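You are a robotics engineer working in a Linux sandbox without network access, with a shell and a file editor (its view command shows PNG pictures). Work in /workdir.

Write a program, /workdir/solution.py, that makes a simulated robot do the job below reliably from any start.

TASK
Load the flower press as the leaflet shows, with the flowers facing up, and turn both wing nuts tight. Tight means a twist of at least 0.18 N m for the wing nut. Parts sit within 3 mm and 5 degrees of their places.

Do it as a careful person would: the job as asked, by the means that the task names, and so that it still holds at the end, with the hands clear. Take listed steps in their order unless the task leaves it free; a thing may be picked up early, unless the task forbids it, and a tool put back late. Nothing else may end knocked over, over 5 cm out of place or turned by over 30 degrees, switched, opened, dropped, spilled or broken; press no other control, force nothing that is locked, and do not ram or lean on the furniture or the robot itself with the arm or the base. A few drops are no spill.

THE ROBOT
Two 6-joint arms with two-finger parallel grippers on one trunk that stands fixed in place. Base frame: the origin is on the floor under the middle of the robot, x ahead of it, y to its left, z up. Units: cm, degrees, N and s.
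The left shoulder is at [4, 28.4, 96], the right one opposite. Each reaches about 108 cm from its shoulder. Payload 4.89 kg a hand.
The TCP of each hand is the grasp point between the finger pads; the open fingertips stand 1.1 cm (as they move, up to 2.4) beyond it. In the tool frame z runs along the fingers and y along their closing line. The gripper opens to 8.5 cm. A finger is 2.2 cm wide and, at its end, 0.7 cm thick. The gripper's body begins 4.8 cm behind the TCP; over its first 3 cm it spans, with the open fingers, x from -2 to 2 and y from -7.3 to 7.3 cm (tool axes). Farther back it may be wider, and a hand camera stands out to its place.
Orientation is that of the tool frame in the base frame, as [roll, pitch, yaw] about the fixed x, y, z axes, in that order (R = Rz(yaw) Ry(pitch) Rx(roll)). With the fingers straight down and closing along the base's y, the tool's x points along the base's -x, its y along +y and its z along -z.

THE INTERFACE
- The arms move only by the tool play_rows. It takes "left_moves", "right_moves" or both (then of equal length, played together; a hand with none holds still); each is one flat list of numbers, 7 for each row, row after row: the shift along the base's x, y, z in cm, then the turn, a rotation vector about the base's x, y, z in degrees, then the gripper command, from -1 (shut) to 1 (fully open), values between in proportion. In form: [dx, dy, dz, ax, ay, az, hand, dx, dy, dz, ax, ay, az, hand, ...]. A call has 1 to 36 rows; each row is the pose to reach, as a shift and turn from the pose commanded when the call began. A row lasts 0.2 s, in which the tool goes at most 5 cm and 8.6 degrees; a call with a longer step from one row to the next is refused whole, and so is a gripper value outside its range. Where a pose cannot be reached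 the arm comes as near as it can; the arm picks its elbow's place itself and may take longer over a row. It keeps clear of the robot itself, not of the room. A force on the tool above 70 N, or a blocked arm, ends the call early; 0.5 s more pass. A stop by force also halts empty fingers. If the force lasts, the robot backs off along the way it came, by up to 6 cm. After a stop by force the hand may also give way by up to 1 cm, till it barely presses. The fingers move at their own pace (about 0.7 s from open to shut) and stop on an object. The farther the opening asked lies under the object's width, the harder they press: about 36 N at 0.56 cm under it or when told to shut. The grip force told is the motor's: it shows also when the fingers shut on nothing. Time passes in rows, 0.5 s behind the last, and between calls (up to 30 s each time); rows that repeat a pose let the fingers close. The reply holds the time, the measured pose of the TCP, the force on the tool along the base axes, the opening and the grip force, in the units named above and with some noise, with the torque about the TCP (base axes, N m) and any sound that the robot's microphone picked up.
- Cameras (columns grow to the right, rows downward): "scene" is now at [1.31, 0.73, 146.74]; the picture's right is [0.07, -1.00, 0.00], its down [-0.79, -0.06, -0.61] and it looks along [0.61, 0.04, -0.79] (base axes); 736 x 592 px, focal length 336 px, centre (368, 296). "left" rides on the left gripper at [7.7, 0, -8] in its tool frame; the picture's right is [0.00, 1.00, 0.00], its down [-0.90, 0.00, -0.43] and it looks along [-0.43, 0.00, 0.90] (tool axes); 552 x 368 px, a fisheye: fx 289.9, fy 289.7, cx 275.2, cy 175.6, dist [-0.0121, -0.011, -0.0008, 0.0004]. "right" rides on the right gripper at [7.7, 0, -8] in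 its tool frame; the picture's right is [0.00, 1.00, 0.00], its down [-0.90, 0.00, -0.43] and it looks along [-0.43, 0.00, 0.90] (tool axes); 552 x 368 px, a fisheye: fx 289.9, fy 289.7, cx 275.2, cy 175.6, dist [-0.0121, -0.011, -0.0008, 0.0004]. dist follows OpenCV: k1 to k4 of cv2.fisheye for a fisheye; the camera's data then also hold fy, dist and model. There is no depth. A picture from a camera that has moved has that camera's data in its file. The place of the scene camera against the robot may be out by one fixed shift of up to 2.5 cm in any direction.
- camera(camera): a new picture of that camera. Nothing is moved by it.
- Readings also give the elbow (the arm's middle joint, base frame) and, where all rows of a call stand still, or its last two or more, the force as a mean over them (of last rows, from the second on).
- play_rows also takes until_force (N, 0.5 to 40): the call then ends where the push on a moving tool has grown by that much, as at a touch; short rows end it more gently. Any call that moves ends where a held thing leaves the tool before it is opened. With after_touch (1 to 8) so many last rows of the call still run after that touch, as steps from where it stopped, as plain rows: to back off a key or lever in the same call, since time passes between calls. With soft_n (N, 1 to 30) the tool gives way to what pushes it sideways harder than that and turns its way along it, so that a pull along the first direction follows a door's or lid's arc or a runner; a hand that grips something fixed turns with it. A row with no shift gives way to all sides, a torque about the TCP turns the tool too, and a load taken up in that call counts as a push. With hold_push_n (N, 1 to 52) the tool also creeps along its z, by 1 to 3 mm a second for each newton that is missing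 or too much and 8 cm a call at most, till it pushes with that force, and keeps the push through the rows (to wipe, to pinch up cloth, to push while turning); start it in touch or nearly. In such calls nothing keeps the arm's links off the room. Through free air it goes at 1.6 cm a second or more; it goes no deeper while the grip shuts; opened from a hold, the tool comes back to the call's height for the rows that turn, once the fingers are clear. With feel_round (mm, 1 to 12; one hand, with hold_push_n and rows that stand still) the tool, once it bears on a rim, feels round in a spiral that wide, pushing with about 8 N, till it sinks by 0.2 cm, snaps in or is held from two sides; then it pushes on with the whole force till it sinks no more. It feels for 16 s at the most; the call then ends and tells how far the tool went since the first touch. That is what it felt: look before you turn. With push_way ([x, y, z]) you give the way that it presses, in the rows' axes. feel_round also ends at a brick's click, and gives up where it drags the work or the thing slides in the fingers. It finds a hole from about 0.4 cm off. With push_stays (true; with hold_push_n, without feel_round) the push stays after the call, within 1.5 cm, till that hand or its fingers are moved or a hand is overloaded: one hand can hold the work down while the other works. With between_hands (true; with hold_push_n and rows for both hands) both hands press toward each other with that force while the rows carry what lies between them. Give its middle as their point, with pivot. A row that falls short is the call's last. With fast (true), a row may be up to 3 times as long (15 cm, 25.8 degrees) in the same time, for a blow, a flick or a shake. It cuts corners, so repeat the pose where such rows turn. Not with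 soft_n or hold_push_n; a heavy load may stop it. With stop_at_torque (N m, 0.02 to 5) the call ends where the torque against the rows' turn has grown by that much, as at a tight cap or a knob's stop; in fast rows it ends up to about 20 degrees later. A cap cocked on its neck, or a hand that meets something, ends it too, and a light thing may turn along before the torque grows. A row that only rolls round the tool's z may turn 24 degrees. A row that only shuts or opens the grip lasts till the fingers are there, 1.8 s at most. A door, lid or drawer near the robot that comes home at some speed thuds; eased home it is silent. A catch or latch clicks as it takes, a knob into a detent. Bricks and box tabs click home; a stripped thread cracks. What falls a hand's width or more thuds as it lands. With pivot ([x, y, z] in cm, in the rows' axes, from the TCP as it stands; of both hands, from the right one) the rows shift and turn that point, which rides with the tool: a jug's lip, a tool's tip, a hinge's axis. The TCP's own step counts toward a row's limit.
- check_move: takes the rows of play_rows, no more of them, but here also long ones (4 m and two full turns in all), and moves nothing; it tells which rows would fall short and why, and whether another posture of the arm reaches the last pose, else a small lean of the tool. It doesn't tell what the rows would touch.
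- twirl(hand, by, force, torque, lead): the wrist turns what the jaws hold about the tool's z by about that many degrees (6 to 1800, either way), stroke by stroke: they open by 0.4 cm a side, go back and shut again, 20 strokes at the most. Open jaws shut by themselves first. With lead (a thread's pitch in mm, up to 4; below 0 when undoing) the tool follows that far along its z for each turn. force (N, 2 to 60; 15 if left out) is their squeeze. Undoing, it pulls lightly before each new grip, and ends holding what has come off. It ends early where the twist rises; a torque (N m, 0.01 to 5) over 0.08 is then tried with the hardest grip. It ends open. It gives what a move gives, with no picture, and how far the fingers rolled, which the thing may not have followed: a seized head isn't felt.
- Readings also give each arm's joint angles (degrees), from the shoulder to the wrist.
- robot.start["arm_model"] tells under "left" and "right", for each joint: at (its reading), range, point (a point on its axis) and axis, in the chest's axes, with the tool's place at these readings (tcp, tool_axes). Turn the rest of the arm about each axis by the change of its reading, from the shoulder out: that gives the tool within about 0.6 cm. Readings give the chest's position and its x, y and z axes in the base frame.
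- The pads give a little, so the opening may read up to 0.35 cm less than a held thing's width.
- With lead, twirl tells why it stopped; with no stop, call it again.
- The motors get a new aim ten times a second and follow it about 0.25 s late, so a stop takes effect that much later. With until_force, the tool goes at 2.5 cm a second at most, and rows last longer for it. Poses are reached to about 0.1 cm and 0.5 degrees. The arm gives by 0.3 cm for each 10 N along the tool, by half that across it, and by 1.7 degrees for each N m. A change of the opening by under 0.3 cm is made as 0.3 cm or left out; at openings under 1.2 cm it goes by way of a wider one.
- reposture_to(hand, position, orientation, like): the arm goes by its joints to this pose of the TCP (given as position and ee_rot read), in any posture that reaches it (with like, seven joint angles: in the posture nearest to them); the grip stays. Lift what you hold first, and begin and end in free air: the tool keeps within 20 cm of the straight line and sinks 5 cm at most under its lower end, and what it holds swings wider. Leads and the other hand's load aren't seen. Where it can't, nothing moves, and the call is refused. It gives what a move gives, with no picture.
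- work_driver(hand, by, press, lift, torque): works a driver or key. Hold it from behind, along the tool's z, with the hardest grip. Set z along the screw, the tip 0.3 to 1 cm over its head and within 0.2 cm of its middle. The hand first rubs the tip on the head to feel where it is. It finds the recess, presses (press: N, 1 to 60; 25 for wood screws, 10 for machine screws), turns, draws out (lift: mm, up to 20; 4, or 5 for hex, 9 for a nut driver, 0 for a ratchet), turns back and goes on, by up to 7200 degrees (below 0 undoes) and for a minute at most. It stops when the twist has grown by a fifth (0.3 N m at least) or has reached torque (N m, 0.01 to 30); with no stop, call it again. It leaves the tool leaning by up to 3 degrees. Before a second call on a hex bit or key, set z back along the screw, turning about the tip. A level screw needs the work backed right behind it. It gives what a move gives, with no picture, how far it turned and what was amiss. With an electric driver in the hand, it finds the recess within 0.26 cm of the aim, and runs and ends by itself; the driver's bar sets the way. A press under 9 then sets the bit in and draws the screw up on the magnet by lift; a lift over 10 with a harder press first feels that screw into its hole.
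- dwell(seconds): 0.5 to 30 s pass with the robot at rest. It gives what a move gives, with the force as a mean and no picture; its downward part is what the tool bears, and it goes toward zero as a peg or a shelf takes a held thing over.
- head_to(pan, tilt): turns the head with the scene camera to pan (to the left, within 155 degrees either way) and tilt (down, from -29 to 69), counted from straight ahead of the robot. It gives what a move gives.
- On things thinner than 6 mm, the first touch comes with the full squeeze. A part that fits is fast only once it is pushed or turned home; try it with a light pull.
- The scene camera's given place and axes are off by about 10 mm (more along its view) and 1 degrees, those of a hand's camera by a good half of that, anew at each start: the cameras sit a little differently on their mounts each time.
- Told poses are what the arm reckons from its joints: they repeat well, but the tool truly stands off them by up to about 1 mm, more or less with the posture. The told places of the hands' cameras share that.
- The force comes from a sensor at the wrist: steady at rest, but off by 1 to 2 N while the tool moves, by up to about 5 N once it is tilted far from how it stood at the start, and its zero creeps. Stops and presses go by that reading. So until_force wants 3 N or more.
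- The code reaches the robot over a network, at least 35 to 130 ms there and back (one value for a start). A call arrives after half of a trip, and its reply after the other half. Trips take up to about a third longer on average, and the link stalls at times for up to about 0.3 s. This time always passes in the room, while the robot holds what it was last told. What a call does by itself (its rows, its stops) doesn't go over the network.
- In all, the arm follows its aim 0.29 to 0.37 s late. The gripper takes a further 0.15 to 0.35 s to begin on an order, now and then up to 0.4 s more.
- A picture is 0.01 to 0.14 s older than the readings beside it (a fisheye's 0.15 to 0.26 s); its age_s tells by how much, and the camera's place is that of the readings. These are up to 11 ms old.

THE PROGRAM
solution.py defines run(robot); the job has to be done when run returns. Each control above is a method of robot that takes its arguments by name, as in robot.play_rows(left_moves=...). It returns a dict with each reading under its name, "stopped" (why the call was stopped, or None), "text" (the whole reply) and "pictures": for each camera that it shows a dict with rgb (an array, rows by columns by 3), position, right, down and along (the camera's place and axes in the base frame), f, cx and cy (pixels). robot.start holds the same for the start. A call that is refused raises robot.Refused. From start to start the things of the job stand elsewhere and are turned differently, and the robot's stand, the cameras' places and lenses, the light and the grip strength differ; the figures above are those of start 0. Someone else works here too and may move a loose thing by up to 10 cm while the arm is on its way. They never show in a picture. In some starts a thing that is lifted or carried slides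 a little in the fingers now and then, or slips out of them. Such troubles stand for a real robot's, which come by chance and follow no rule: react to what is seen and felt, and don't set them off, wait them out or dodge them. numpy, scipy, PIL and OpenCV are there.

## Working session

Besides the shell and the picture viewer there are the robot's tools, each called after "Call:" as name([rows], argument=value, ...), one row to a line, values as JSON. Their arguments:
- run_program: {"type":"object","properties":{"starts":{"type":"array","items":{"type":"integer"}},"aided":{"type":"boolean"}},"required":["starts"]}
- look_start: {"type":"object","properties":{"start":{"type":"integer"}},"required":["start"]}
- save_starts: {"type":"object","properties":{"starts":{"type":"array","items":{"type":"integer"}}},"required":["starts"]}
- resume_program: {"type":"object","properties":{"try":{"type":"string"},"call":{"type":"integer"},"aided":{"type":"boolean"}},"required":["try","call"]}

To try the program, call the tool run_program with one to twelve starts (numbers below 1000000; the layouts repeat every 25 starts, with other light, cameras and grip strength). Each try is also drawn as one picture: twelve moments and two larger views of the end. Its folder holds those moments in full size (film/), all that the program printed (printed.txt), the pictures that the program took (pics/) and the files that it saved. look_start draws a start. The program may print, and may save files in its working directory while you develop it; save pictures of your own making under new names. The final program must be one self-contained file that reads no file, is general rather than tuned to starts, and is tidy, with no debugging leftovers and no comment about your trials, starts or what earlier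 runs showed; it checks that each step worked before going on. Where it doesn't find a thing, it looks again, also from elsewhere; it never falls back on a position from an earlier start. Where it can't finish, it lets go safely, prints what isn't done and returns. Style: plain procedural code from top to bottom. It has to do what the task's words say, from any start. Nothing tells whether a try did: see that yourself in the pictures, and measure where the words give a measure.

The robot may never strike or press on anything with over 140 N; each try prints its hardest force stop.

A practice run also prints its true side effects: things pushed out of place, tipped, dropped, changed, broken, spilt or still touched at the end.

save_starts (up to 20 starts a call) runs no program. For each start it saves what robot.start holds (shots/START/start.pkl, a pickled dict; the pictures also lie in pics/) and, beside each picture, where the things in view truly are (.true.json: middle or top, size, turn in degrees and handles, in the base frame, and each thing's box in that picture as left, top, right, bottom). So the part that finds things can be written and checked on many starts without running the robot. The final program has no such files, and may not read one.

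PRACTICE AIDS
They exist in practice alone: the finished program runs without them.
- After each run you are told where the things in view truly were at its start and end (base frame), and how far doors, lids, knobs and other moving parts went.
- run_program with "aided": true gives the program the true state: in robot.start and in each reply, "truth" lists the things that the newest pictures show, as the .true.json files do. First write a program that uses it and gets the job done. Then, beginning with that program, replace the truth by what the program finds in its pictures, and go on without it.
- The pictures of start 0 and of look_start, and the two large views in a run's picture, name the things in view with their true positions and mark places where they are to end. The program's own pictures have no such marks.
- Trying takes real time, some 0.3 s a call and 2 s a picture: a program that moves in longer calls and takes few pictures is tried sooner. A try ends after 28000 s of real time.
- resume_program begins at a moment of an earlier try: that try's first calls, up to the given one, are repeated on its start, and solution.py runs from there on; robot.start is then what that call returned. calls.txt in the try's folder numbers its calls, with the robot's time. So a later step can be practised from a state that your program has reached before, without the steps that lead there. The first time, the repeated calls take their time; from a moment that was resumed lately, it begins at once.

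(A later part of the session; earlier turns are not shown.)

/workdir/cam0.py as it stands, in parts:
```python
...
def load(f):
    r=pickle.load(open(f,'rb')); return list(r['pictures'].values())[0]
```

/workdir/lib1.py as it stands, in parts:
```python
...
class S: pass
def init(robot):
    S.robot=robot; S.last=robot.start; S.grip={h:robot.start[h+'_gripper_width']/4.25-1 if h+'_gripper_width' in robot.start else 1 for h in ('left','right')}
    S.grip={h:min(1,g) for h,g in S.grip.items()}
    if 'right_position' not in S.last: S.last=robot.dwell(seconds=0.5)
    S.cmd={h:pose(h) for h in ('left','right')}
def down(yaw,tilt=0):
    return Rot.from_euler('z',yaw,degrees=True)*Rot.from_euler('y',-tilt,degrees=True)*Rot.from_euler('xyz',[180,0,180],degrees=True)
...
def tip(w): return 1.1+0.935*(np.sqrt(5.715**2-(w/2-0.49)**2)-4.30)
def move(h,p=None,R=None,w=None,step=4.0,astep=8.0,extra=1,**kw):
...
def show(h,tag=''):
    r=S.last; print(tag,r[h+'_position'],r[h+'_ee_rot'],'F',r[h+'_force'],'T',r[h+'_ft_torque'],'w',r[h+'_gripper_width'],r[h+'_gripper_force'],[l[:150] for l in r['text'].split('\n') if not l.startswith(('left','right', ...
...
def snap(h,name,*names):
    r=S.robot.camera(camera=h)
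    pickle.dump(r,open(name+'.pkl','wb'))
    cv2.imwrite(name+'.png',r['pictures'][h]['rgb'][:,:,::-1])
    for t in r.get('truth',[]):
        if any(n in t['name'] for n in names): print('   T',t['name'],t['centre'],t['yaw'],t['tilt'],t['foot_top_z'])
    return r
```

Call:
resume_program(try="008_start18", call=104, aided=true)

```text
start 18: the program ran to its end; ended at 231 s after 30 calls; force stops 2, the hardest at 140 N; side effects: none; picture: runs/010_start18/film.png
truly, at the start (base frame, cm): press base middle [49.0, -38.0, 78.2], turned -90.0 degrees; pink flower blotter middle [39.9, -11.5, 76.2], turned -90.0 degrees; plain blotter middle [48.3, -11.5, 76.2], turned -90.0 degrees; blue flower blotter middle [48.3, -64.5, 76.2], turned -90.0 degrees; plain blotter middle [31.5, -11.5, 76.2], turned -90.0 degrees; yellow flower blotter middle [56.7, -11.5, 76.3], turned -90.0 degrees; plain blotter middle [56.7, -64.5, 76.3], turned -90.0 degrees; press plate middle [39.9, -64.5, 76.6], turned -90.0 degrees; washer middle [32.0, -60.5, 75.9], turned -90.0 degrees; washer middle [32.0, -68.5, 75.9], turned -90.0 degrees; wing nut middle [35.8, -39.1, 75.7], turned -2.0 degrees; wing nut middle [40.5, -33.6, 75.8], turned 28.0 degrees; flower press leaflet middle [73.5, -46.0, 87.4], turned -90.0 degrees; cling film box middle [85.4, -0.5, 93.2], turned -180.0 degrees; stencil wallet middle [85.0, -14.5, 90.7], turned -180.0 degrees; baking paper roll middle [86.5, -5.5, 88.8], turned -180.0 degrees
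truly, at the end (base frame, cm): press base middle [49.0, -38.0, 78.2], turned -90.0 degrees; pink flower blotter middle [48.9, -38.0, 77.0], turned -90.0 degrees; plain blotter middle [49.0, -38.0, 77.4], turned -90.0 degrees; blue flower blotter middle [48.9, -38.0, 77.8], turned -90.0 degrees; plain blotter middle [49.0, -37.9, 78.2], turned -90.0 degrees; yellow flower blotter middle [48.9, -38.0, 78.6], turned -90.0 degrees; plain blotter middle [48.9, -38.0, 79.0], turned -90.0 degrees; press plate middle [49.0, -38.1, 79.8], turned -90.0 degrees; washer middle [48.9, -30.0, 80.5], turned -92.0 degrees; washer middle [48.9, -46.0, 80.5], turned -90.0 degrees; wing nut middle [36.8, -38.0, 75.7], turned 42.0 degrees; wing nut middle [41.6, -33.4, 75.7], turned 46.0 degrees; flower pressing board middle [44.0, -38.0, 75.1], turned -90.0 degrees; grey silicone mat middle [52.8, -40.3, 74.1], turned 180.0 degrees; flower press leaflet middle [73.5, -46.0, 87.4], turned -90.0 degrees; olive craft mat middle [80.5, -30.8, 74.0], turned -180.0 degrees
STOP stopped in row 14 (right hand): the force on the tool changed by as mu
touch [35.53, -39.57, 77.23] [-179.9, 0.0, -92.0] F [1.1, 0.2, 0.9] T [0.0, 0.15, 0.01] w 4.44 0.1 ['stops so far: 1, the hardest at 70 N']
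up [35.54, -39.57, 77.33] [-179.9, 0.0, -92.0] F [1.0, 0.2, 0.6] T [-0.01, 0.15, 0.0] w 4.44 0.0 ['stops so far: 1, the hardest at 70 N']
grip 4.0 [35.54, -39.57, 77.33] [-179.9, 0.0, -92.0] F [1.2, 0.7, 0.6] T [-0.08, 0.18, 0.0] w 4.05 0.1 ['stops so far: 1, the hardest at 70 N']
grip 3.65 [35.54, -39.57, 77.34] [-179.9, 0.0, -92.0] F [1.3, 0.5, 0.6] T [-0.05, 0.19, -0.01] w 3.64 0.1 ['stops so far: 1, the hardest at 70 N']
grip 3.3 [35.55, -39.57, 77.37] [-179.9, 0.0, -92.0] F [1.6, -0.1, 1.9] T [0.04, 0.28, 0.01] w 3.49 18.4 ['stops so far: 1, the hardest at 70 N']
STOP stopped in row 1 (right hand): the held thing left the tool; the comma
lift [35.55, -39.6, 78.28] [179.9, 0.0, -92.0] F [0.3, -0.4, -0.5] T [0.06, 0.05, -0.02] w 3.32 0.0 ['stops so far: 1, the hardest at 70 N']
   T wing nut [36.8, -38.0, 75.7] 42.0 90 [74.4, 77.0]
   T wing nut [40.3, -33.7, 75.7] 28.0 90 [74.4, 77.0]
STOP stopped in row 2 (right hand): the force on the tool passed its limit 
STOP stopped in row 13 (right hand): the force on the tool changed by as mu
touch [40.56, -34.15, 77.26] [-179.9, 0.0, -62.0] F [0.8, 0.3, 0.1] T [-0.03, 0.11, 0.0] w 4.32 0.1 ['stops so far: 2, the hardest at 140 N']
up [40.57, -34.16, 77.36] [-179.9, 0.0, -62.0] F [1.2, 0.2, 0.2] T [-0.02, 0.16, -0.01] w 4.32 0.1 ['stops so far: 2, the hardest at 140 N']
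grip 4.0 [40.57, -34.16, 77.36] [-179.9, 0.0, -62.0] F [1.4, 0.1, 0.5] T [0.01, 0.19, -0.01] w 4.0 0.1 ['stops so far: 2, the hardest at 140 N']
grip 3.65 [40.57, -34.16, 77.36] [-179.9, 0.0, -62.0] F [1.2, 0.5, 0.1] T [-0.05, 0.16, 0.0] w 3.6 0.0 ['stops so far: 2, the hardest at 140 N']
STOP stopped in row 3 (right hand): the force on the tool passed its limit 
grip 3.3 [40.54, -34.16, 77.38] [179.6, 0.1, -62.0] F [0.9, -0.2, 2.5] T [-0.05, 0.12, -0.01] w 3.4 0.7 ['stops so far: 3, the hardest at 140 N']
lift [40.49, -34.11, 85.39] [179.9, 0.0, -62.0] F [1.4, -0.2, -0.5] T [0.03, 0.21, -0.01] w 3.32 0.0 ['stops so far: 3, the hardest at 140 N']
   T wing nut [36.8, -38.0, 75.7] 42.0 90 [74.4, 77.0]
   T wing nut [41.7, -33.3, 75.7] 45.0 90 [74.4, 77.0]
```

```bash
cd /workdir; cat > crop.py <<'E'
import sys,cv2,numpy as np
# crop.py out cols scale x0 y0 x1 y1 files  (pictures turned by 180 degrees)
out,cols,sc=sys.argv[1],int(sys.argv[2]),float(sys.argv[3]); x0,y0,x1,y1=map(int,sys.argv[4:8])
ims=[]
for f in sys.argv[8:]:
    im=cv2.imread(f)[::-1,::-1][y0:y1,x0:x1].copy()
    im=cv2.resize(im,None,fx=sc,fy=sc,interpolation=cv2.INTER_CUBIC)
    cv2.putText(im,f.split('/')[-1][:-4],(4,14),0,0.5,(0,255,0),1); ims.append(im)
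while len(ims)%cols: ims.append(np.zeros_like(ims[0]))
cv2.imwrite(out,np.vstack([np.hstack(ims[i:i+cols]) for i in range(0,len(ims),cols)]))
E
d=$(ls -d runs/*|tail -1); python3 crop.py m.png 5 2.4 215 70 365 180 $d/n??.png
```

```text
(no output)
```

View /workdir/m.png

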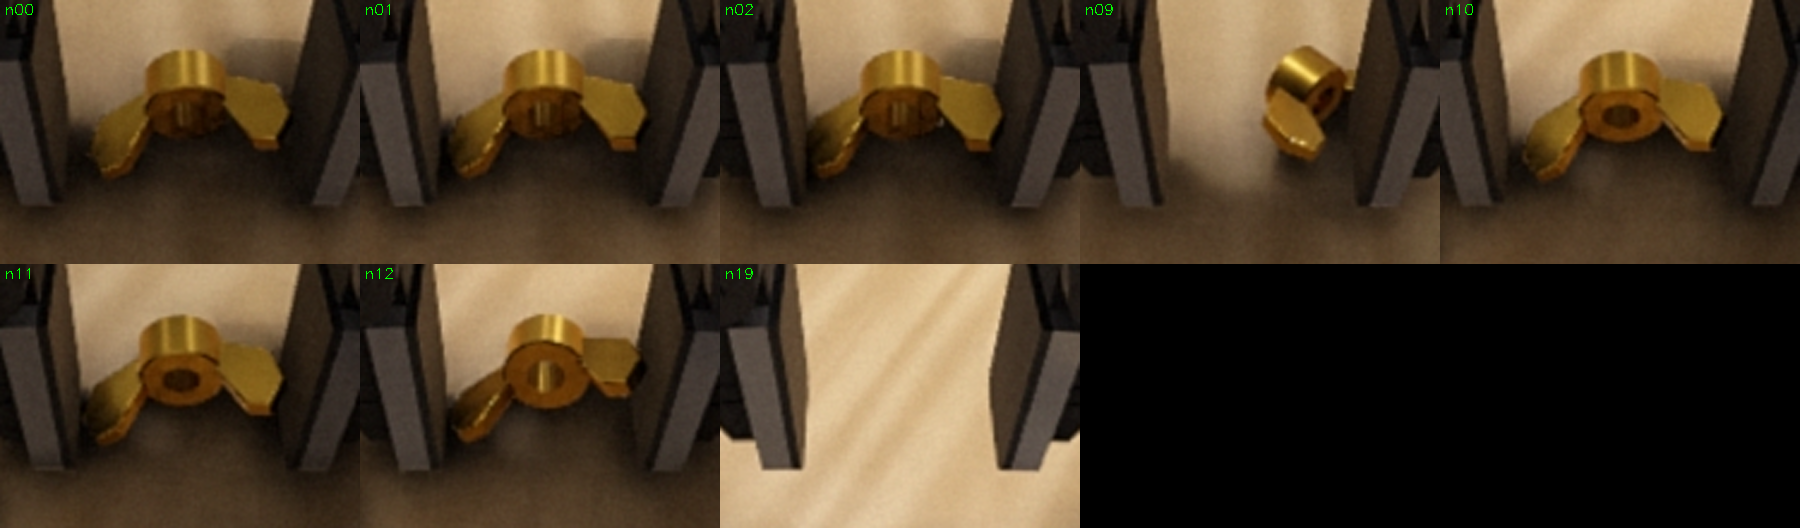

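```bash
cd /workdir; cat lib1.py > solution.py; cat >> solution.py <<'E'
def at(h,pt,R,local,**kw):
    return move(h,np.array(pt)-R.apply(local),R,**kw)
def run(robot):
    init(robot); h='right'
    for k,(n,yaw,spot) in enumerate([([35.58,-39.1],-2,[33,-44]),([40.3,-33.7],28,[37,-38])]):
        a=np.radians(yaw); ro=np.radians(19)
        u=np.array([np.cos(a)*np.cos(ro),np.sin(a)*np.cos(ro),np.sin(ro)]); hh=np.array([np.sin(a),-np.cos(a),0]); nn=np.cross(u,hh); sg=np.sign(nn[2]); nn*=sg
        o=np.array([*n,75.05+0.72])-0.94*hh
        t=0.447*u+0.894*hh; c=0.894*u-0.447*hh
        R=Rot.from_matrix(np.array([t,np.cross(-nn,t),-nn]).T)
        tp=o+t*(1.25+1.1)+c*0.615-nn*0.4
        L=[0,0,tip(1.0)]
        at(h,tp+[0,0,9],R,L,w=2.0)
        at(h,tp+nn*2,R,L); snap(h,f'n{k}0')
        at(h,tp,R,L,step=0.3,until_force=3); show(h,'low'); snap(h,f'n{k}1')
        move(h,w=0.7,extra=3); show(h,'grip'); snap(h,f'n{k}2','nut')
        p0=S.cmd[h][0]; oin=R.inv().apply(o-p0); N=R.inv().apply([u,hh,nn])
        move(h,p0+[0,0,8],R); show(h,'lift'); snap(h,f'n{k}3','nut')
        if S.last['right_gripper_force']<5: continue
        b=np.radians(-105); d=np.array([np.cos(b),np.sin(b),0]); z=np.array([0,0,1.]); ta=np.radians(22)
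        n2=d*np.cos(ta)+z*np.sin(ta); h2=z*np.cos(ta)-d*np.sin(ta); u2=np.cross(h2,n2)*sg
        R2=Rot.from_matrix(np.array([u2,h2,n2]).T@N)
        rim=oin-0.72*N[2]
        move(h,[35,-44,88],down(0)); move(h,[35,-44,88],down(-100))
        at(h,[*spot,80],R2,rim); print(S.last['right_joint angles']); snap(h,f'n{k}4','nut')
        at(h,[*spot,76],R2,rim,step=1,until_force=4)
        at(h,[*spot,75.15],R2,rim,step=0.15,until_force=3); show(h,'set'); snap(h,f'n{k}5','nut'); snap('scene',f's{k}')
        move(h,w=2.0,extra=3); snap(h,f'n{k}6','nut')
        move(h,S.cmd[h][0]+n2*2.5+[0,0,0.7],step=1); snap(h,f'n{k}7','nut')
        move(h,S.cmd[h][0]+[0,0,6])
        move(h,[*spot,84],down(-90)); snap(h,f'n{k}8','nut')
        move(h,[*spot,84],down(0)); snap(h,f'n{k}9','nut')
    move(h,[35,-44,84],down(0))
E
```

```text
(no output)
```

Call:
resume_program(try="008_start18", call=104, aided=true)

```text
start 18: the program ran to its end; ended at 216 s after 19 calls; force stops 0; side effects: none; picture: runs/011_start18/film.png
truly, at the start (base frame, cm): press base middle [49.0, -38.0, 78.2], turned -90.0 degrees; pink flower blotter middle [39.9, -11.5, 76.2], turned -90.0 degrees; plain blotter middle [48.3, -11.5, 76.2], turned -90.0 degrees; blue flower blotter middle [48.3, -64.5, 76.2], turned -90.0 degrees; plain blotter middle [31.5, -11.5, 76.2], turned -90.0 degrees; yellow flower blotter middle [56.7, -11.5, 76.3], turned -90.0 degrees; plain blotter middle [56.7, -64.5, 76.3], turned -90.0 degrees; press plate middle [39.9, -64.5, 76.6], turned -90.0 degrees; washer middle [32.0, -60.5, 75.9], turned -90.0 degrees; washer middle [32.0, -68.5, 75.9], turned -90.0 degrees; wing nut middle [35.8, -39.1, 75.7], turned -2.0 degrees;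 wing nut middle [40.5, -33.6, 75.8], turned 28.0 degrees; flower press leaflet middle [73.5, -46.0, 87.4], turned -90.0 degrees; cling film box middle [85.4, -0.5, 93.2], turned -180.0 degrees; stencil wallet middle [85.0, -14.5, 90.7], turned -180.0 degrees; baking paper roll middle [86.5, -5.5, 88.8], turned -180.0 degrees
truly, at the end (base frame, cm): press base middle [49.0, -38.0, 78.2], turned -90.0 degrees; pink flower blotter middle [48.9, -38.0, 77.0], turned -90.0 degrees; plain blotter middle [49.0, -38.0, 77.4], turned -90.0 degrees; blue flower blotter middle [48.9, -38.0, 77.8], turned -90.0 degrees; plain blotter middle [49.0, -37.9, 78.2], turned -90.0 degrees; yellow flower blotter middle [48.9, -38.0, 78.6], turned -90.0 degrees; plain blotter middle [48.9, -38.0, 79.0], turned -90.0 degrees; press plate middle [49.0, -38.1, 79.8], turned -90.0 degrees; washer middle [48.9, -30.0, 80.5], turned -92.0 degrees; washer middle [48.9, -46.0, 80.5], turned -90.0 degrees; wing nut middle [35.6, -39.1, 75.7], turned -2.0 degrees; wing nut middle [40.3, -33.7, 75.7], turned 28.0 degrees; flower pressing board middle [44.0, -38.0, 75.1], turned -90.0 degrees; grey silicone mat middle [52.8, -40.2, 74.1], turned 180.0 degrees; flower press leaflet middle [73.5, -46.0, 87.4], turned -90.0 degrees
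low [37.14, -39.85, 87.03] [-163.4, -6.4, -77.6] F [1.3, -0.3, 1.1] T [0.11, 0.25, 0.02] w 2.04 0.1 ['stops so far: 1, the hardest at 70 N']
grip [37.14, -39.85, 87.03] [-163.4, -6.4, -77.6] F [1.1, 0.1, 1.2] T [0.04, 0.23, 0.0] w 0.68 0.1 ['stops so far: 1, the hardest at 70 N']
   T wing nut [35.6, -39.1, 75.7] -2.0 90 [74.4, 77.0]
   T wing nut [40.3, -33.7, 75.7] 28.0 90 [74.4, 77.0]
lift [37.13, -39.85, 95.03] [-163.4, -6.4, -77.7] F [0.3, 0.2, 0.3] T [0.0, 0.08, -0.01] w 0.68 0.1 ['stops so far: 1, the hardest at 70 N']
   T wing nut [35.6, -39.1, 75.7] -2.0 90 [74.4, 77.0]
   T wing nut [40.3, -33.7, 75.7] 28.0 90 [74.4, 77.0]
low [42.2, -33.96, 87.07] [-163.3, -6.3, -47.7] F [0.3, -0.6, 1.1] T [0.08, 0.11, 0.05] w 2.01 0.1 ['stops so far: 1, the hardest at 70 N']
grip [42.19, -33.95, 86.95] [-163.3, -6.3, -47.7] F [0.4, 0.3, 1.3] T [-0.03, 0.12, 0.01] w 0.77 0.0 ['stops so far: 1, the hardest at 70 N']
   T wing nut [35.6, -39.1, 75.7] -2.0 90 [74.4, 77.0]
   T wing nut [40.3, -33.7, 75.7] 28.0 90 [74.4, 77.0]
lift [42.14, -33.94, 95.0] [-163.3, -6.3, -47.7] F [0.6, 0.5, 0.3] T [-0.05, 0.11, -0.02] w 0.77 0.0 ['stops so far: 1, the hardest at 70 N']
   T wing nut [35.6, -39.1, 75.7] -2.0 90 [74.4, 77.0]
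   T wing nut [40.3, -33.7, 75.7] 28.0 90 [74.4, 77.0]
```

```bash
cd /workdir; d=$(ls -d runs/*|tail -1); python3 crop.py m.png 5 2.2 205 60 375 220 $d/n??.png
```

```text
(no output)
```

View /workdir/m.png

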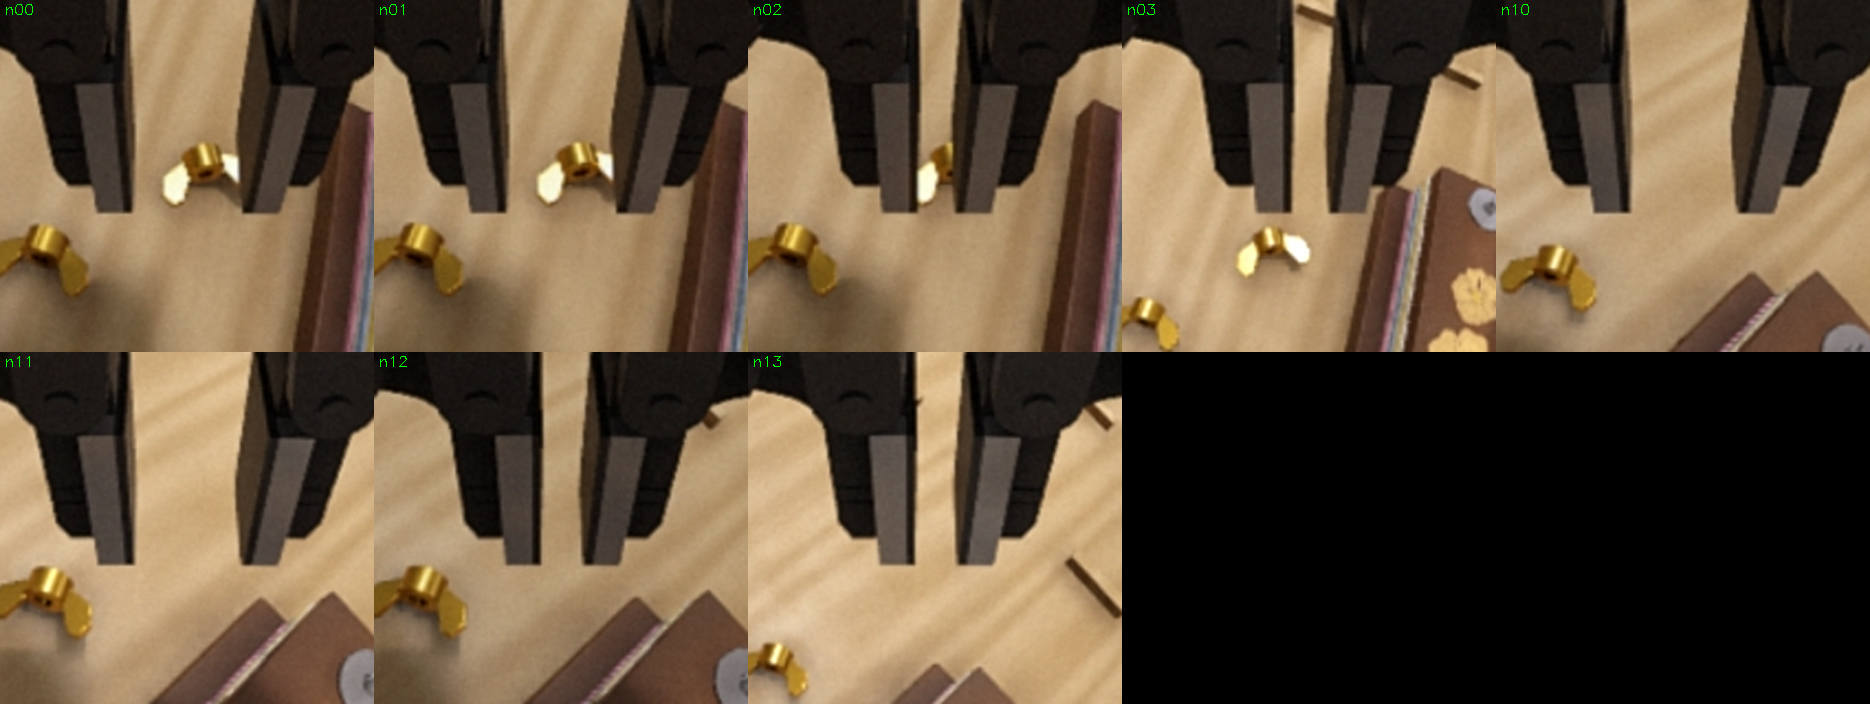

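```bash
cd /workdir; d=$(ls -d runs/*|tail -1); head -5 $d/printed.txt | cut -c1-200; tail -22 $d/calls.txt | head -9; python3 -c "
from cam0 import *
for f in ['n00','n01','n02','n03']: print(load('$d/'+f+'.pkl')['position'])"; sed -n 12,38p lib1.py
```

```text
low [37.14, -39.85, 87.03] [-163.4, -6.4, -77.6] F [1.3, -0.3, 1.1] T [0.11, 0.25, 0.02] w 2.04 0.1 ['stops so far: 1, the hardest at 70 N']
grip [37.14, -39.85, 87.03] [-163.4, -6.4, -77.6] F [1.1, 0.1, 1.2] T [0.04, 0.23, 0.0] w 0.68 0.1 ['stops so far: 1, the hardest at 70 N']
   T wing nut [35.6, -39.1, 75.7] -2.0 90 [74.4, 77.0]
   T wing nut [40.3, -33.7, 75.7] 28.0 90 [74.4, 77.0]
lift [37.13, -39.85, 95.03] [-163.4, -6.4, -77.7] F [0.3, 0.2, 0.3] T [0.0, 0.08, -0.01] w 0.68 0.1 ['stops so far: 1, the hardest at 70 N']
102 190.1 s play_rows
103 190.3 s camera
104 191.4 s play_rows
105 195.0 s play_rows
106 195.9 s play_rows
107 196.1 s camera
108 197.3 s play_rows
109 197.4 s camera
110 199.4 s play_rows
[ 36.32 -46.95  95.6 ]
[ 36.3  -46.96  95.51]
[ 36.3  -46.96  95.51]
[ 36.3  -46.94 103.52]
def tip(w): return 1.1+0.935*(np.sqrt(5.715**2-(w/2-0.49)**2)-4.30)
def move(h,p=None,R=None,w=None,step=4.0,astep=8.0,extra=1,**kw):
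    p0,R0=S.cmd[h]
    p=p0 if p is None else np.array(p,float); R=R0 if R is None else R
    if w is not None: S.grip[h]=float(np.clip(w/4.25-1,-1,1))
    rv=(R*R0.inv()).as_rotvec(degrees=True); d=p-p0
    n=max(1,int(np.ceil(max(np.linalg.norm(d)/step,np.linalg.norm(rv)/astep))))
    rows=[]
    for i in list(range(1,n+1))+[n]*extra: rows+=[*(d*i/n),*(rv*i/n),S.grip[h]]
    r=S.robot.play_rows(**{h+'_moves':[float(x) for x in rows]},**kw)
    S.last=r
    S.cmd[h]=(p,R)
    pm,Rm=pose(h)
    if r['stopped']:
        print('STOP',r['stopped'][:70])
        f=np.dot(pm-p0,d)/np.dot(d,d) if np.dot(d,d)>0.01 else np.dot((Rm*R0.inv()).as_rotvec(degrees=True),rv)/max(np.dot(rv,rv),1e-6)
        S.cmd[h]=(p0+f*d,Rot.from_rotvec(rv*f,degrees=True)*R0)
    if 'hold_push_n' in kw: S.cmd[h]=(pm,Rm)
    return r
def fine(h,p,R,n=2):
    for i in range(n+1):
        p0,R0=pose(h); e=np.array(p)-p0; a=(R*R0.inv()).as_rotvec(degrees=True)
        print('   fine',e.round(2),a.round(2))
        if i==n or (np.abs(e).max()<0.07 and np.abs(a).max()<0.31): break
        S.cmd[h]=(S.cmd[h][0]-0.6*e,Rot.from_rotvec(-0.6*a,degrees=True)*S.cmd[h][1]); move(h,p,R)
def show(h,tag=''):
    r=S.last; print(tag,r[h+'_position'],r[h+'_ee_rot'],'F',r[h+'_force'],'T',r[h+'_ft_torque'],'w',r[h+'_gripper_width'],r[h+'_gripper_force'],[l[:150] for l in r['text'].split('\n') if not l.startswith(('left','right','chest','head','clock','stopped in'))])
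```

```bash
cd /workdir; cat > kin0.py <<'E'
UP=np.array([0,0,1.0])
ARM={}
def learn_arms(start):
    chest=np.array(start['chest position'],float)
    for h in ('left','right'):
        m=start['arm_model'][h]; P=np.array(m['point'],float); n=np.array(m['axis'][1],float)
        flat=lambda v: np.linalg.norm(v-n*(v@n))
        ARM[h]=dict(side=1 if h=='left' else -1,root=chest+P[0],upper=flat(P[3]-P[1]),fore=flat(P[4]-P[3]),
            aside=abs((P[5]-P[0])@n),link=flat(np.array(m['tcp'])-P[5]-np.array(m['tool_axes'])[:,2]*((np.array(m['tcp'])-P[5])@np.array(m['tool_axes'])[:,2])),
            hand=(np.array(m['tcp'])-P[5])@np.array(m['tool_axes'])[:,2],range=np.array(m['range'],float)[[0,1,3,4,5,6]])
def joints(h,p,R):
    a=ARM[h]; s=a['side']; M=R.as_matrix(); z=M[:,2]
    W=p-a['hand']*z; d=W-a['root']; rho=np.hypot(d[0],d[1])
    if rho<a['aside']+1: return None
    phi=np.arctan2(d[1],d[0])+s*np.arcsin(a['aside']/rho)
    r=np.array([np.cos(phi),np.sin(phi),0]); n=np.array([-r[1],r[0],0])
    m=z-(z@n)*n; m/=np.linalg.norm(m)+1e-9; e=np.cross(m,n)
    w=d-a['link']*e; x,y=w@r,w[2]; L=np.hypot(x,y)
    c=(L*L-a['upper']**2-a['fore']**2)/(2*a['upper']*a['fore'])
    if abs(c)>1: return None
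    q3=np.arccos(c); q2=np.arctan2(x,y)-np.arctan2(a['fore']*np.sin(q3),a['upper']+a['fore']*c)
    q4=q2+q3+np.arctan2(e[2],e@r)
    q6=np.arctan2(np.cross(-e,M[:,0])@(-s*z),-e@M[:,0])
    return np.degrees([-s*phi,q2,q3,q4,np.arccos(-s*n@z),q6])
E
python3 - <<'E'
import numpy as np,pickle
from scipy.spatial.transform import Rotation as Rot
exec(open('kin0.py').read())
s=pickle.load(open('shots/0/start.pkl','rb')); learn_arms(s); print(ARM)
def t(h,p,e,q): print(joints(h,np.array(p),Rot.from_euler('xyz',e,degrees=True)).round(1),q)
for h in('left','right'): t(h,s[h+'_position'],s[h+'_ee_rot'],s[h+'_joint angles'])
t('right',[52,-46.02,99.98],[-179.9,34.9,-179.9],[-31.5,-15.6,0.0,140.1,155.4,72.6,-26.8])
t('right',[34.64, -45.46, 77.65+4.85],[179.9, -65.0, 79.6],[-67.9, 15.3, 0.0, 139.8, 94.0, 60.7, 15.1])
t('right',[37.14, -39.85, 87.03],[-163.4, -6.4, -77.6],0)
t('right',[37.14, -39.85, 78.03],[-163.4, -6.4, -77.6],0)
t('left',[37.14, -39.85, 78.03],[-163.4, -6.4, -77.6],0)
E
```

```text
{'left': {'side': 1, 'root': array([ 6.01, 42.02, 95.99]), 'upper': np.float64(42.50209739954597), 'fore': np.float64(39.207160025359144), 'aside': np.float64(13.404805), 'link': np.float64(9.97280123043186), 'hand': np.float64(24.217809999999997), 'range': array([[-170.,  170.],
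       [ -95.,  112.],
       [   2.,  164.],
       [ -66.,  273.],
       [-170.,  170.],
       [-175.,  175.]])}, 'right': {'side': -1, 'root': array([  6.01, -41.98,  95.99]), 'upper': np.float64(42.49891480037961), 'fore': np.float64(39.20700694413806), 'aside': np.float64(13.402714), 'link': np.float64(9.995773129587276), 'hand': np.float64(24.209868), 'range': array([[-170.,  170.],
       [ -95.,  112.],
       [   2.,  164.],
       [ -66.,  273.],
       [-170.,  170.],
       [-175.,  175.]])}}
[  8.6   0.6 104.6 105.2  90.    8.6] [8.5, 0.6, 0.0, 104.6, 105.2, 90.0, 8.6]
[-2.   3.3 93.1 96.4 90.  -2. ] [-2.0, 3.3, 0.0, 93.1, 96.4, 90.0, -2.0]
[-31.6 -15.6 140.1 155.2  72.6 -26.8] [-31.5, -15.6, 0.0, 140.1, 155.4, 72.6, -26.8]
[-67.9  15.1 139.9  94.   60.8  15.1] [-67.9, 15.3, 0.0, 139.8, 94.0, 60.7, 15.1]
[ -26.3  -24.4  159.   151.5   84.5 -128.8] 0
[ -26.3   13.1  165.8  195.9   84.5 -128.8] 0
[ 64.4  62.5  52.  124.6 104.7 166.5] 0
```

View /workdir/runs/009_start18/film.png

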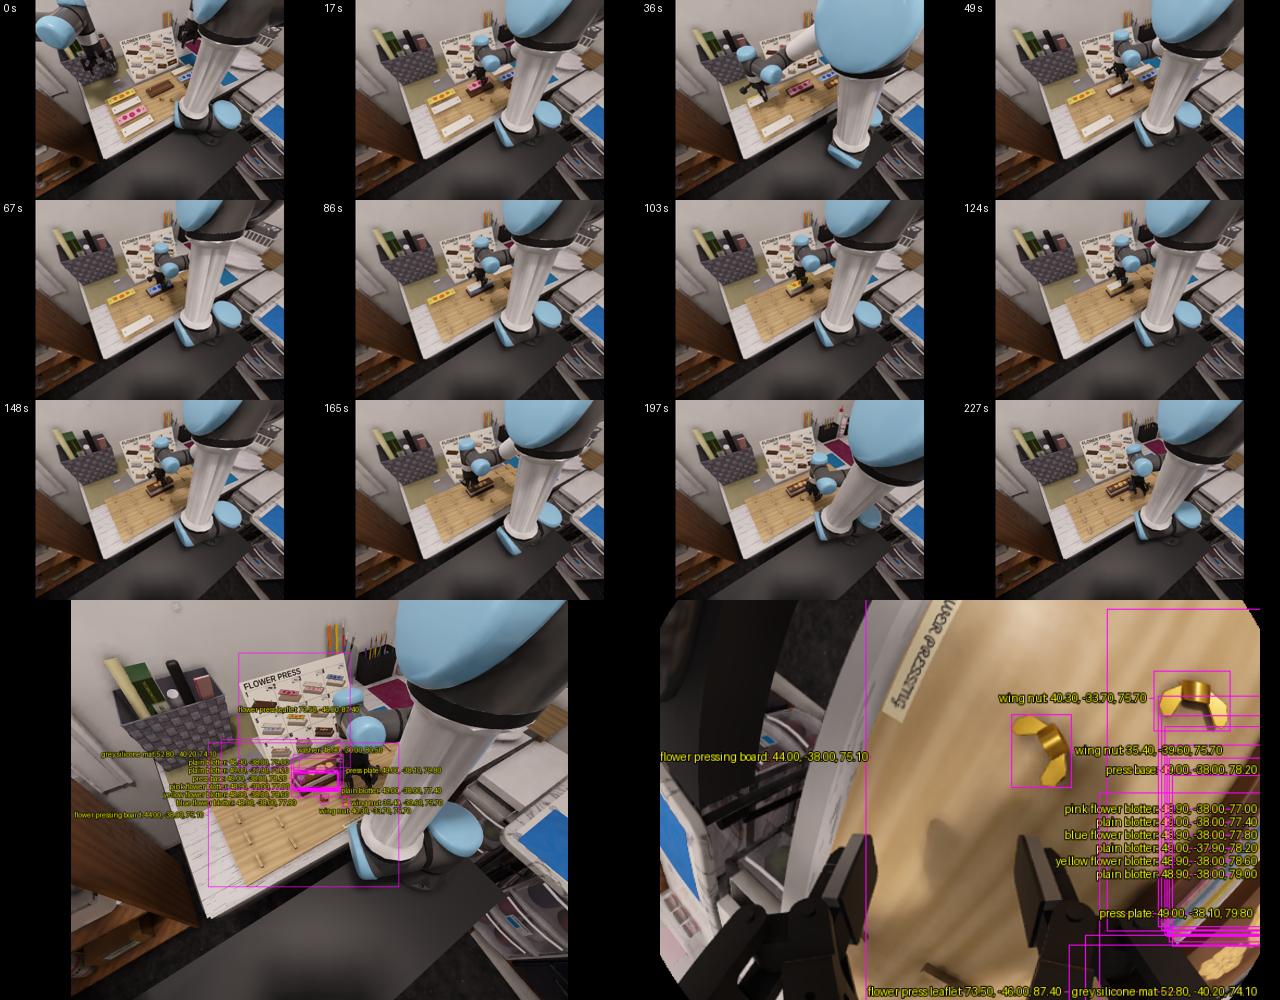

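```bash
cd /workdir; ls; ls runs; cat lib1.py; cat solution.py | sed -n '/^def run/,$p'
```

```text
cal1.py
cal18.npy
cam0.py
crop.py
geo1.py
geo2.py
kin0.py
lib0.py
lib1.py
m.png
m2.png
m3.png
mont.py
pics
runs
shots
solution.py
start0
tab.py
002_start1
004_start18
005_start18
006_start18
007_start18
008_start18
009_start18
010_start18
011_start18
import numpy as np, cv2, pickle, json
from scipy.spatial.transform import Rotation as Rot
class S: pass
def init(robot):
    S.robot=robot; S.last=robot.start; S.grip={h:robot.start[h+'_gripper_width']/4.25-1 if h+'_gripper_width' in robot.start else 1 for h in ('left','right')}
    S.grip={h:min(1,g) for h,g in S.grip.items()}
    if 'right_position' not in S.last: S.last=robot.dwell(seconds=0.5)
    S.cmd={h:pose(h) for h in ('left','right')}
def down(yaw,tilt=0):
    return Rot.from_euler('z',yaw,degrees=True)*Rot.from_euler('y',-tilt,degrees=True)*Rot.from_euler('xyz',[180,0,180],degrees=True)
def pose(h): return np.array(S.last[h+'_position'],float),Rot.from_euler('xyz',S.last[h+'_ee_rot'],degrees=True)
def tip(w): return 1.1+0.935*(np.sqrt(5.715**2-(w/2-0.49)**2)-4.30)
def move(h,p=None,R=None,w=None,step=4.0,astep=8.0,extra=1,**kw):
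    p0,R0=S.cmd[h]
    p=p0 if p is None else np.array(p,float); R=R0 if R is None else R
    if w is not None: S.grip[h]=float(np.clip(w/4.25-1,-1,1))
    rv=(R*R0.inv()).as_rotvec(degrees=True); d=p-p0
    n=max(1,int(np.ceil(max(np.linalg.norm(d)/step,np.linalg.norm(rv)/astep))))
    rows=[]
    for i in list(range(1,n+1))+[n]*extra: rows+=[*(d*i/n),*(rv*i/n),S.grip[h]]
    r=S.robot.play_rows(**{h+'_moves':[float(x) for x in rows]},**kw)
    S.last=r
    S.cmd[h]=(p,R)
    pm,Rm=pose(h)
    if r['stopped']:
        print('STOP',r['stopped'][:70])
        f=np.dot(pm-p0,d)/np.dot(d,d) if np.dot(d,d)>0.01 else np.dot((Rm*R0.inv()).as_rotvec(degrees=True),rv)/max(np.dot(rv,rv),1e-6)
        S.cmd[h]=(p0+f*d,Rot.from_rotvec(rv*f,degrees=True)*R0)
    if 'hold_push_n' in kw: S.cmd[h]=(pm,Rm)
    return r
def fine(h,p,R,n=2):
    for i in range(n+1):
        p0,R0=pose(h); e=np.array(p)-p0; a=(R*R0.inv()).as_rotvec(degrees=True)
        print('   fine',e.round(2),a.round(2))
        if i==n or (np.abs(e).max()<0.07 and np.abs(a).max()<0.31): break
        S.cmd[h]=(S.cmd[h][0]-0.6*e,Rot.from_rotvec(-0.6*a,degrees=True)*S.cmd[h][1]); move(h,p,R)
def show(h,tag=''):
    r=S.last; print(tag,r[h+'_position'],r[h+'_ee_rot'],'F',r[h+'_force'],'T',r[h+'_ft_torque'],'w',r[h+'_gripper_width'],r[h+'_gripper_force'],[l[:150] for l in r['text'].split('\n') if not l.startswith(('left','right','chest','head','clock','stopped in'))])
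def truth(*names):
    for t in S.last.get('truth',[]):
        if any(n in t['name'] for n in names): print('   T',t['name'],t['centre'],t['yaw'],t['tilt'],t['foot_top_z'])
def snap(h,name,*names):
    r=S.robot.camera(camera=h)
    pickle.dump(r,open(name+'.pkl','wb'))
    cv2.imwrite(name+'.png',r['pictures'][h]['rgb'][:,:,::-1])
    for t in r.get('truth',[]):
        if any(n in t['name'] for n in names): print('   T',t['name'],t['centre'],t['yaw'],t['tilt'],t['foot_top_z'])
    return r
def run(robot):
    init(robot); h='right'
    for k,(n,yaw,spot) in enumerate([([35.58,-39.1],-2,[33,-44]),([40.3,-33.7],28,[37,-38])]):
        a=np.radians(yaw); ro=np.radians(19)
        u=np.array([np.cos(a)*np.cos(ro),np.sin(a)*np.cos(ro),np.sin(ro)]); hh=np.array([np.sin(a),-np.cos(a),0]); nn=np.cross(u,hh); sg=np.sign(nn[2]); nn*=sg
        o=np.array([*n,75.05+0.72])-0.94*hh
        t=0.447*u+0.894*hh; c=0.894*u-0.447*hh
        R=Rot.from_matrix(np.array([t,np.cross(-nn,t),-nn]).T)
        tp=o+t*(1.25+1.1)+c*0.615-nn*0.4
        L=[0,0,tip(1.0)]
        at(h,tp+[0,0,9],R,L,w=2.0)
        at(h,tp+nn*2,R,L); snap(h,f'n{k}0')
        at(h,tp,R,L,step=0.3,until_force=3); show(h,'low'); snap(h,f'n{k}1')
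        move(h,w=0.7,extra=3); show(h,'grip'); snap(h,f'n{k}2','nut')
        p0=S.cmd[h][0]; oin=R.inv().apply(o-p0); N=R.inv().apply([u,hh,nn])
        move(h,p0+[0,0,8],R); show(h,'lift'); snap(h,f'n{k}3','nut')
        if S.last['right_gripper_force']<5: continue
        b=np.radians(-105); d=np.array([np.cos(b),np.sin(b),0]); z=np.array([0,0,1.]); ta=np.radians(22)
        n2=d*np.cos(ta)+z*np.sin(ta); h2=z*np.cos(ta)-d*np.sin(ta); u2=np.cross(h2,n2)*sg
        R2=Rot.from_matrix(np.array([u2,h2,n2]).T@N)
        rim=oin-0.72*N[2]
        move(h,[35,-44,88],down(0)); move(h,[35,-44,88],down(-100))
        at(h,[*spot,80],R2,rim); print(S.last['right_joint angles']); snap(h,f'n{k}4','nut')
        at(h,[*spot,76],R2,rim,step=1,until_force=4)
        at(h,[*spot,75.15],R2,rim,step=0.15,until_force=3); show(h,'set'); snap(h,f'n{k}5','nut'); snap('scene',f's{k}')
        move(h,w=2.0,extra=3); snap(h,f'n{k}6','nut')
        move(h,S.cmd[h][0]+n2*2.5+[0,0,0.7],step=1); snap(h,f'n{k}7','nut')
        move(h,S.cmd[h][0]+[0,0,6])
        move(h,[*spot,84],down(-90)); snap(h,f'n{k}8','nut')
        move(h,[*spot,84],down(0)); snap(h,f'n{k}9','nut')
    move(h,[35,-44,84],down(0))
```

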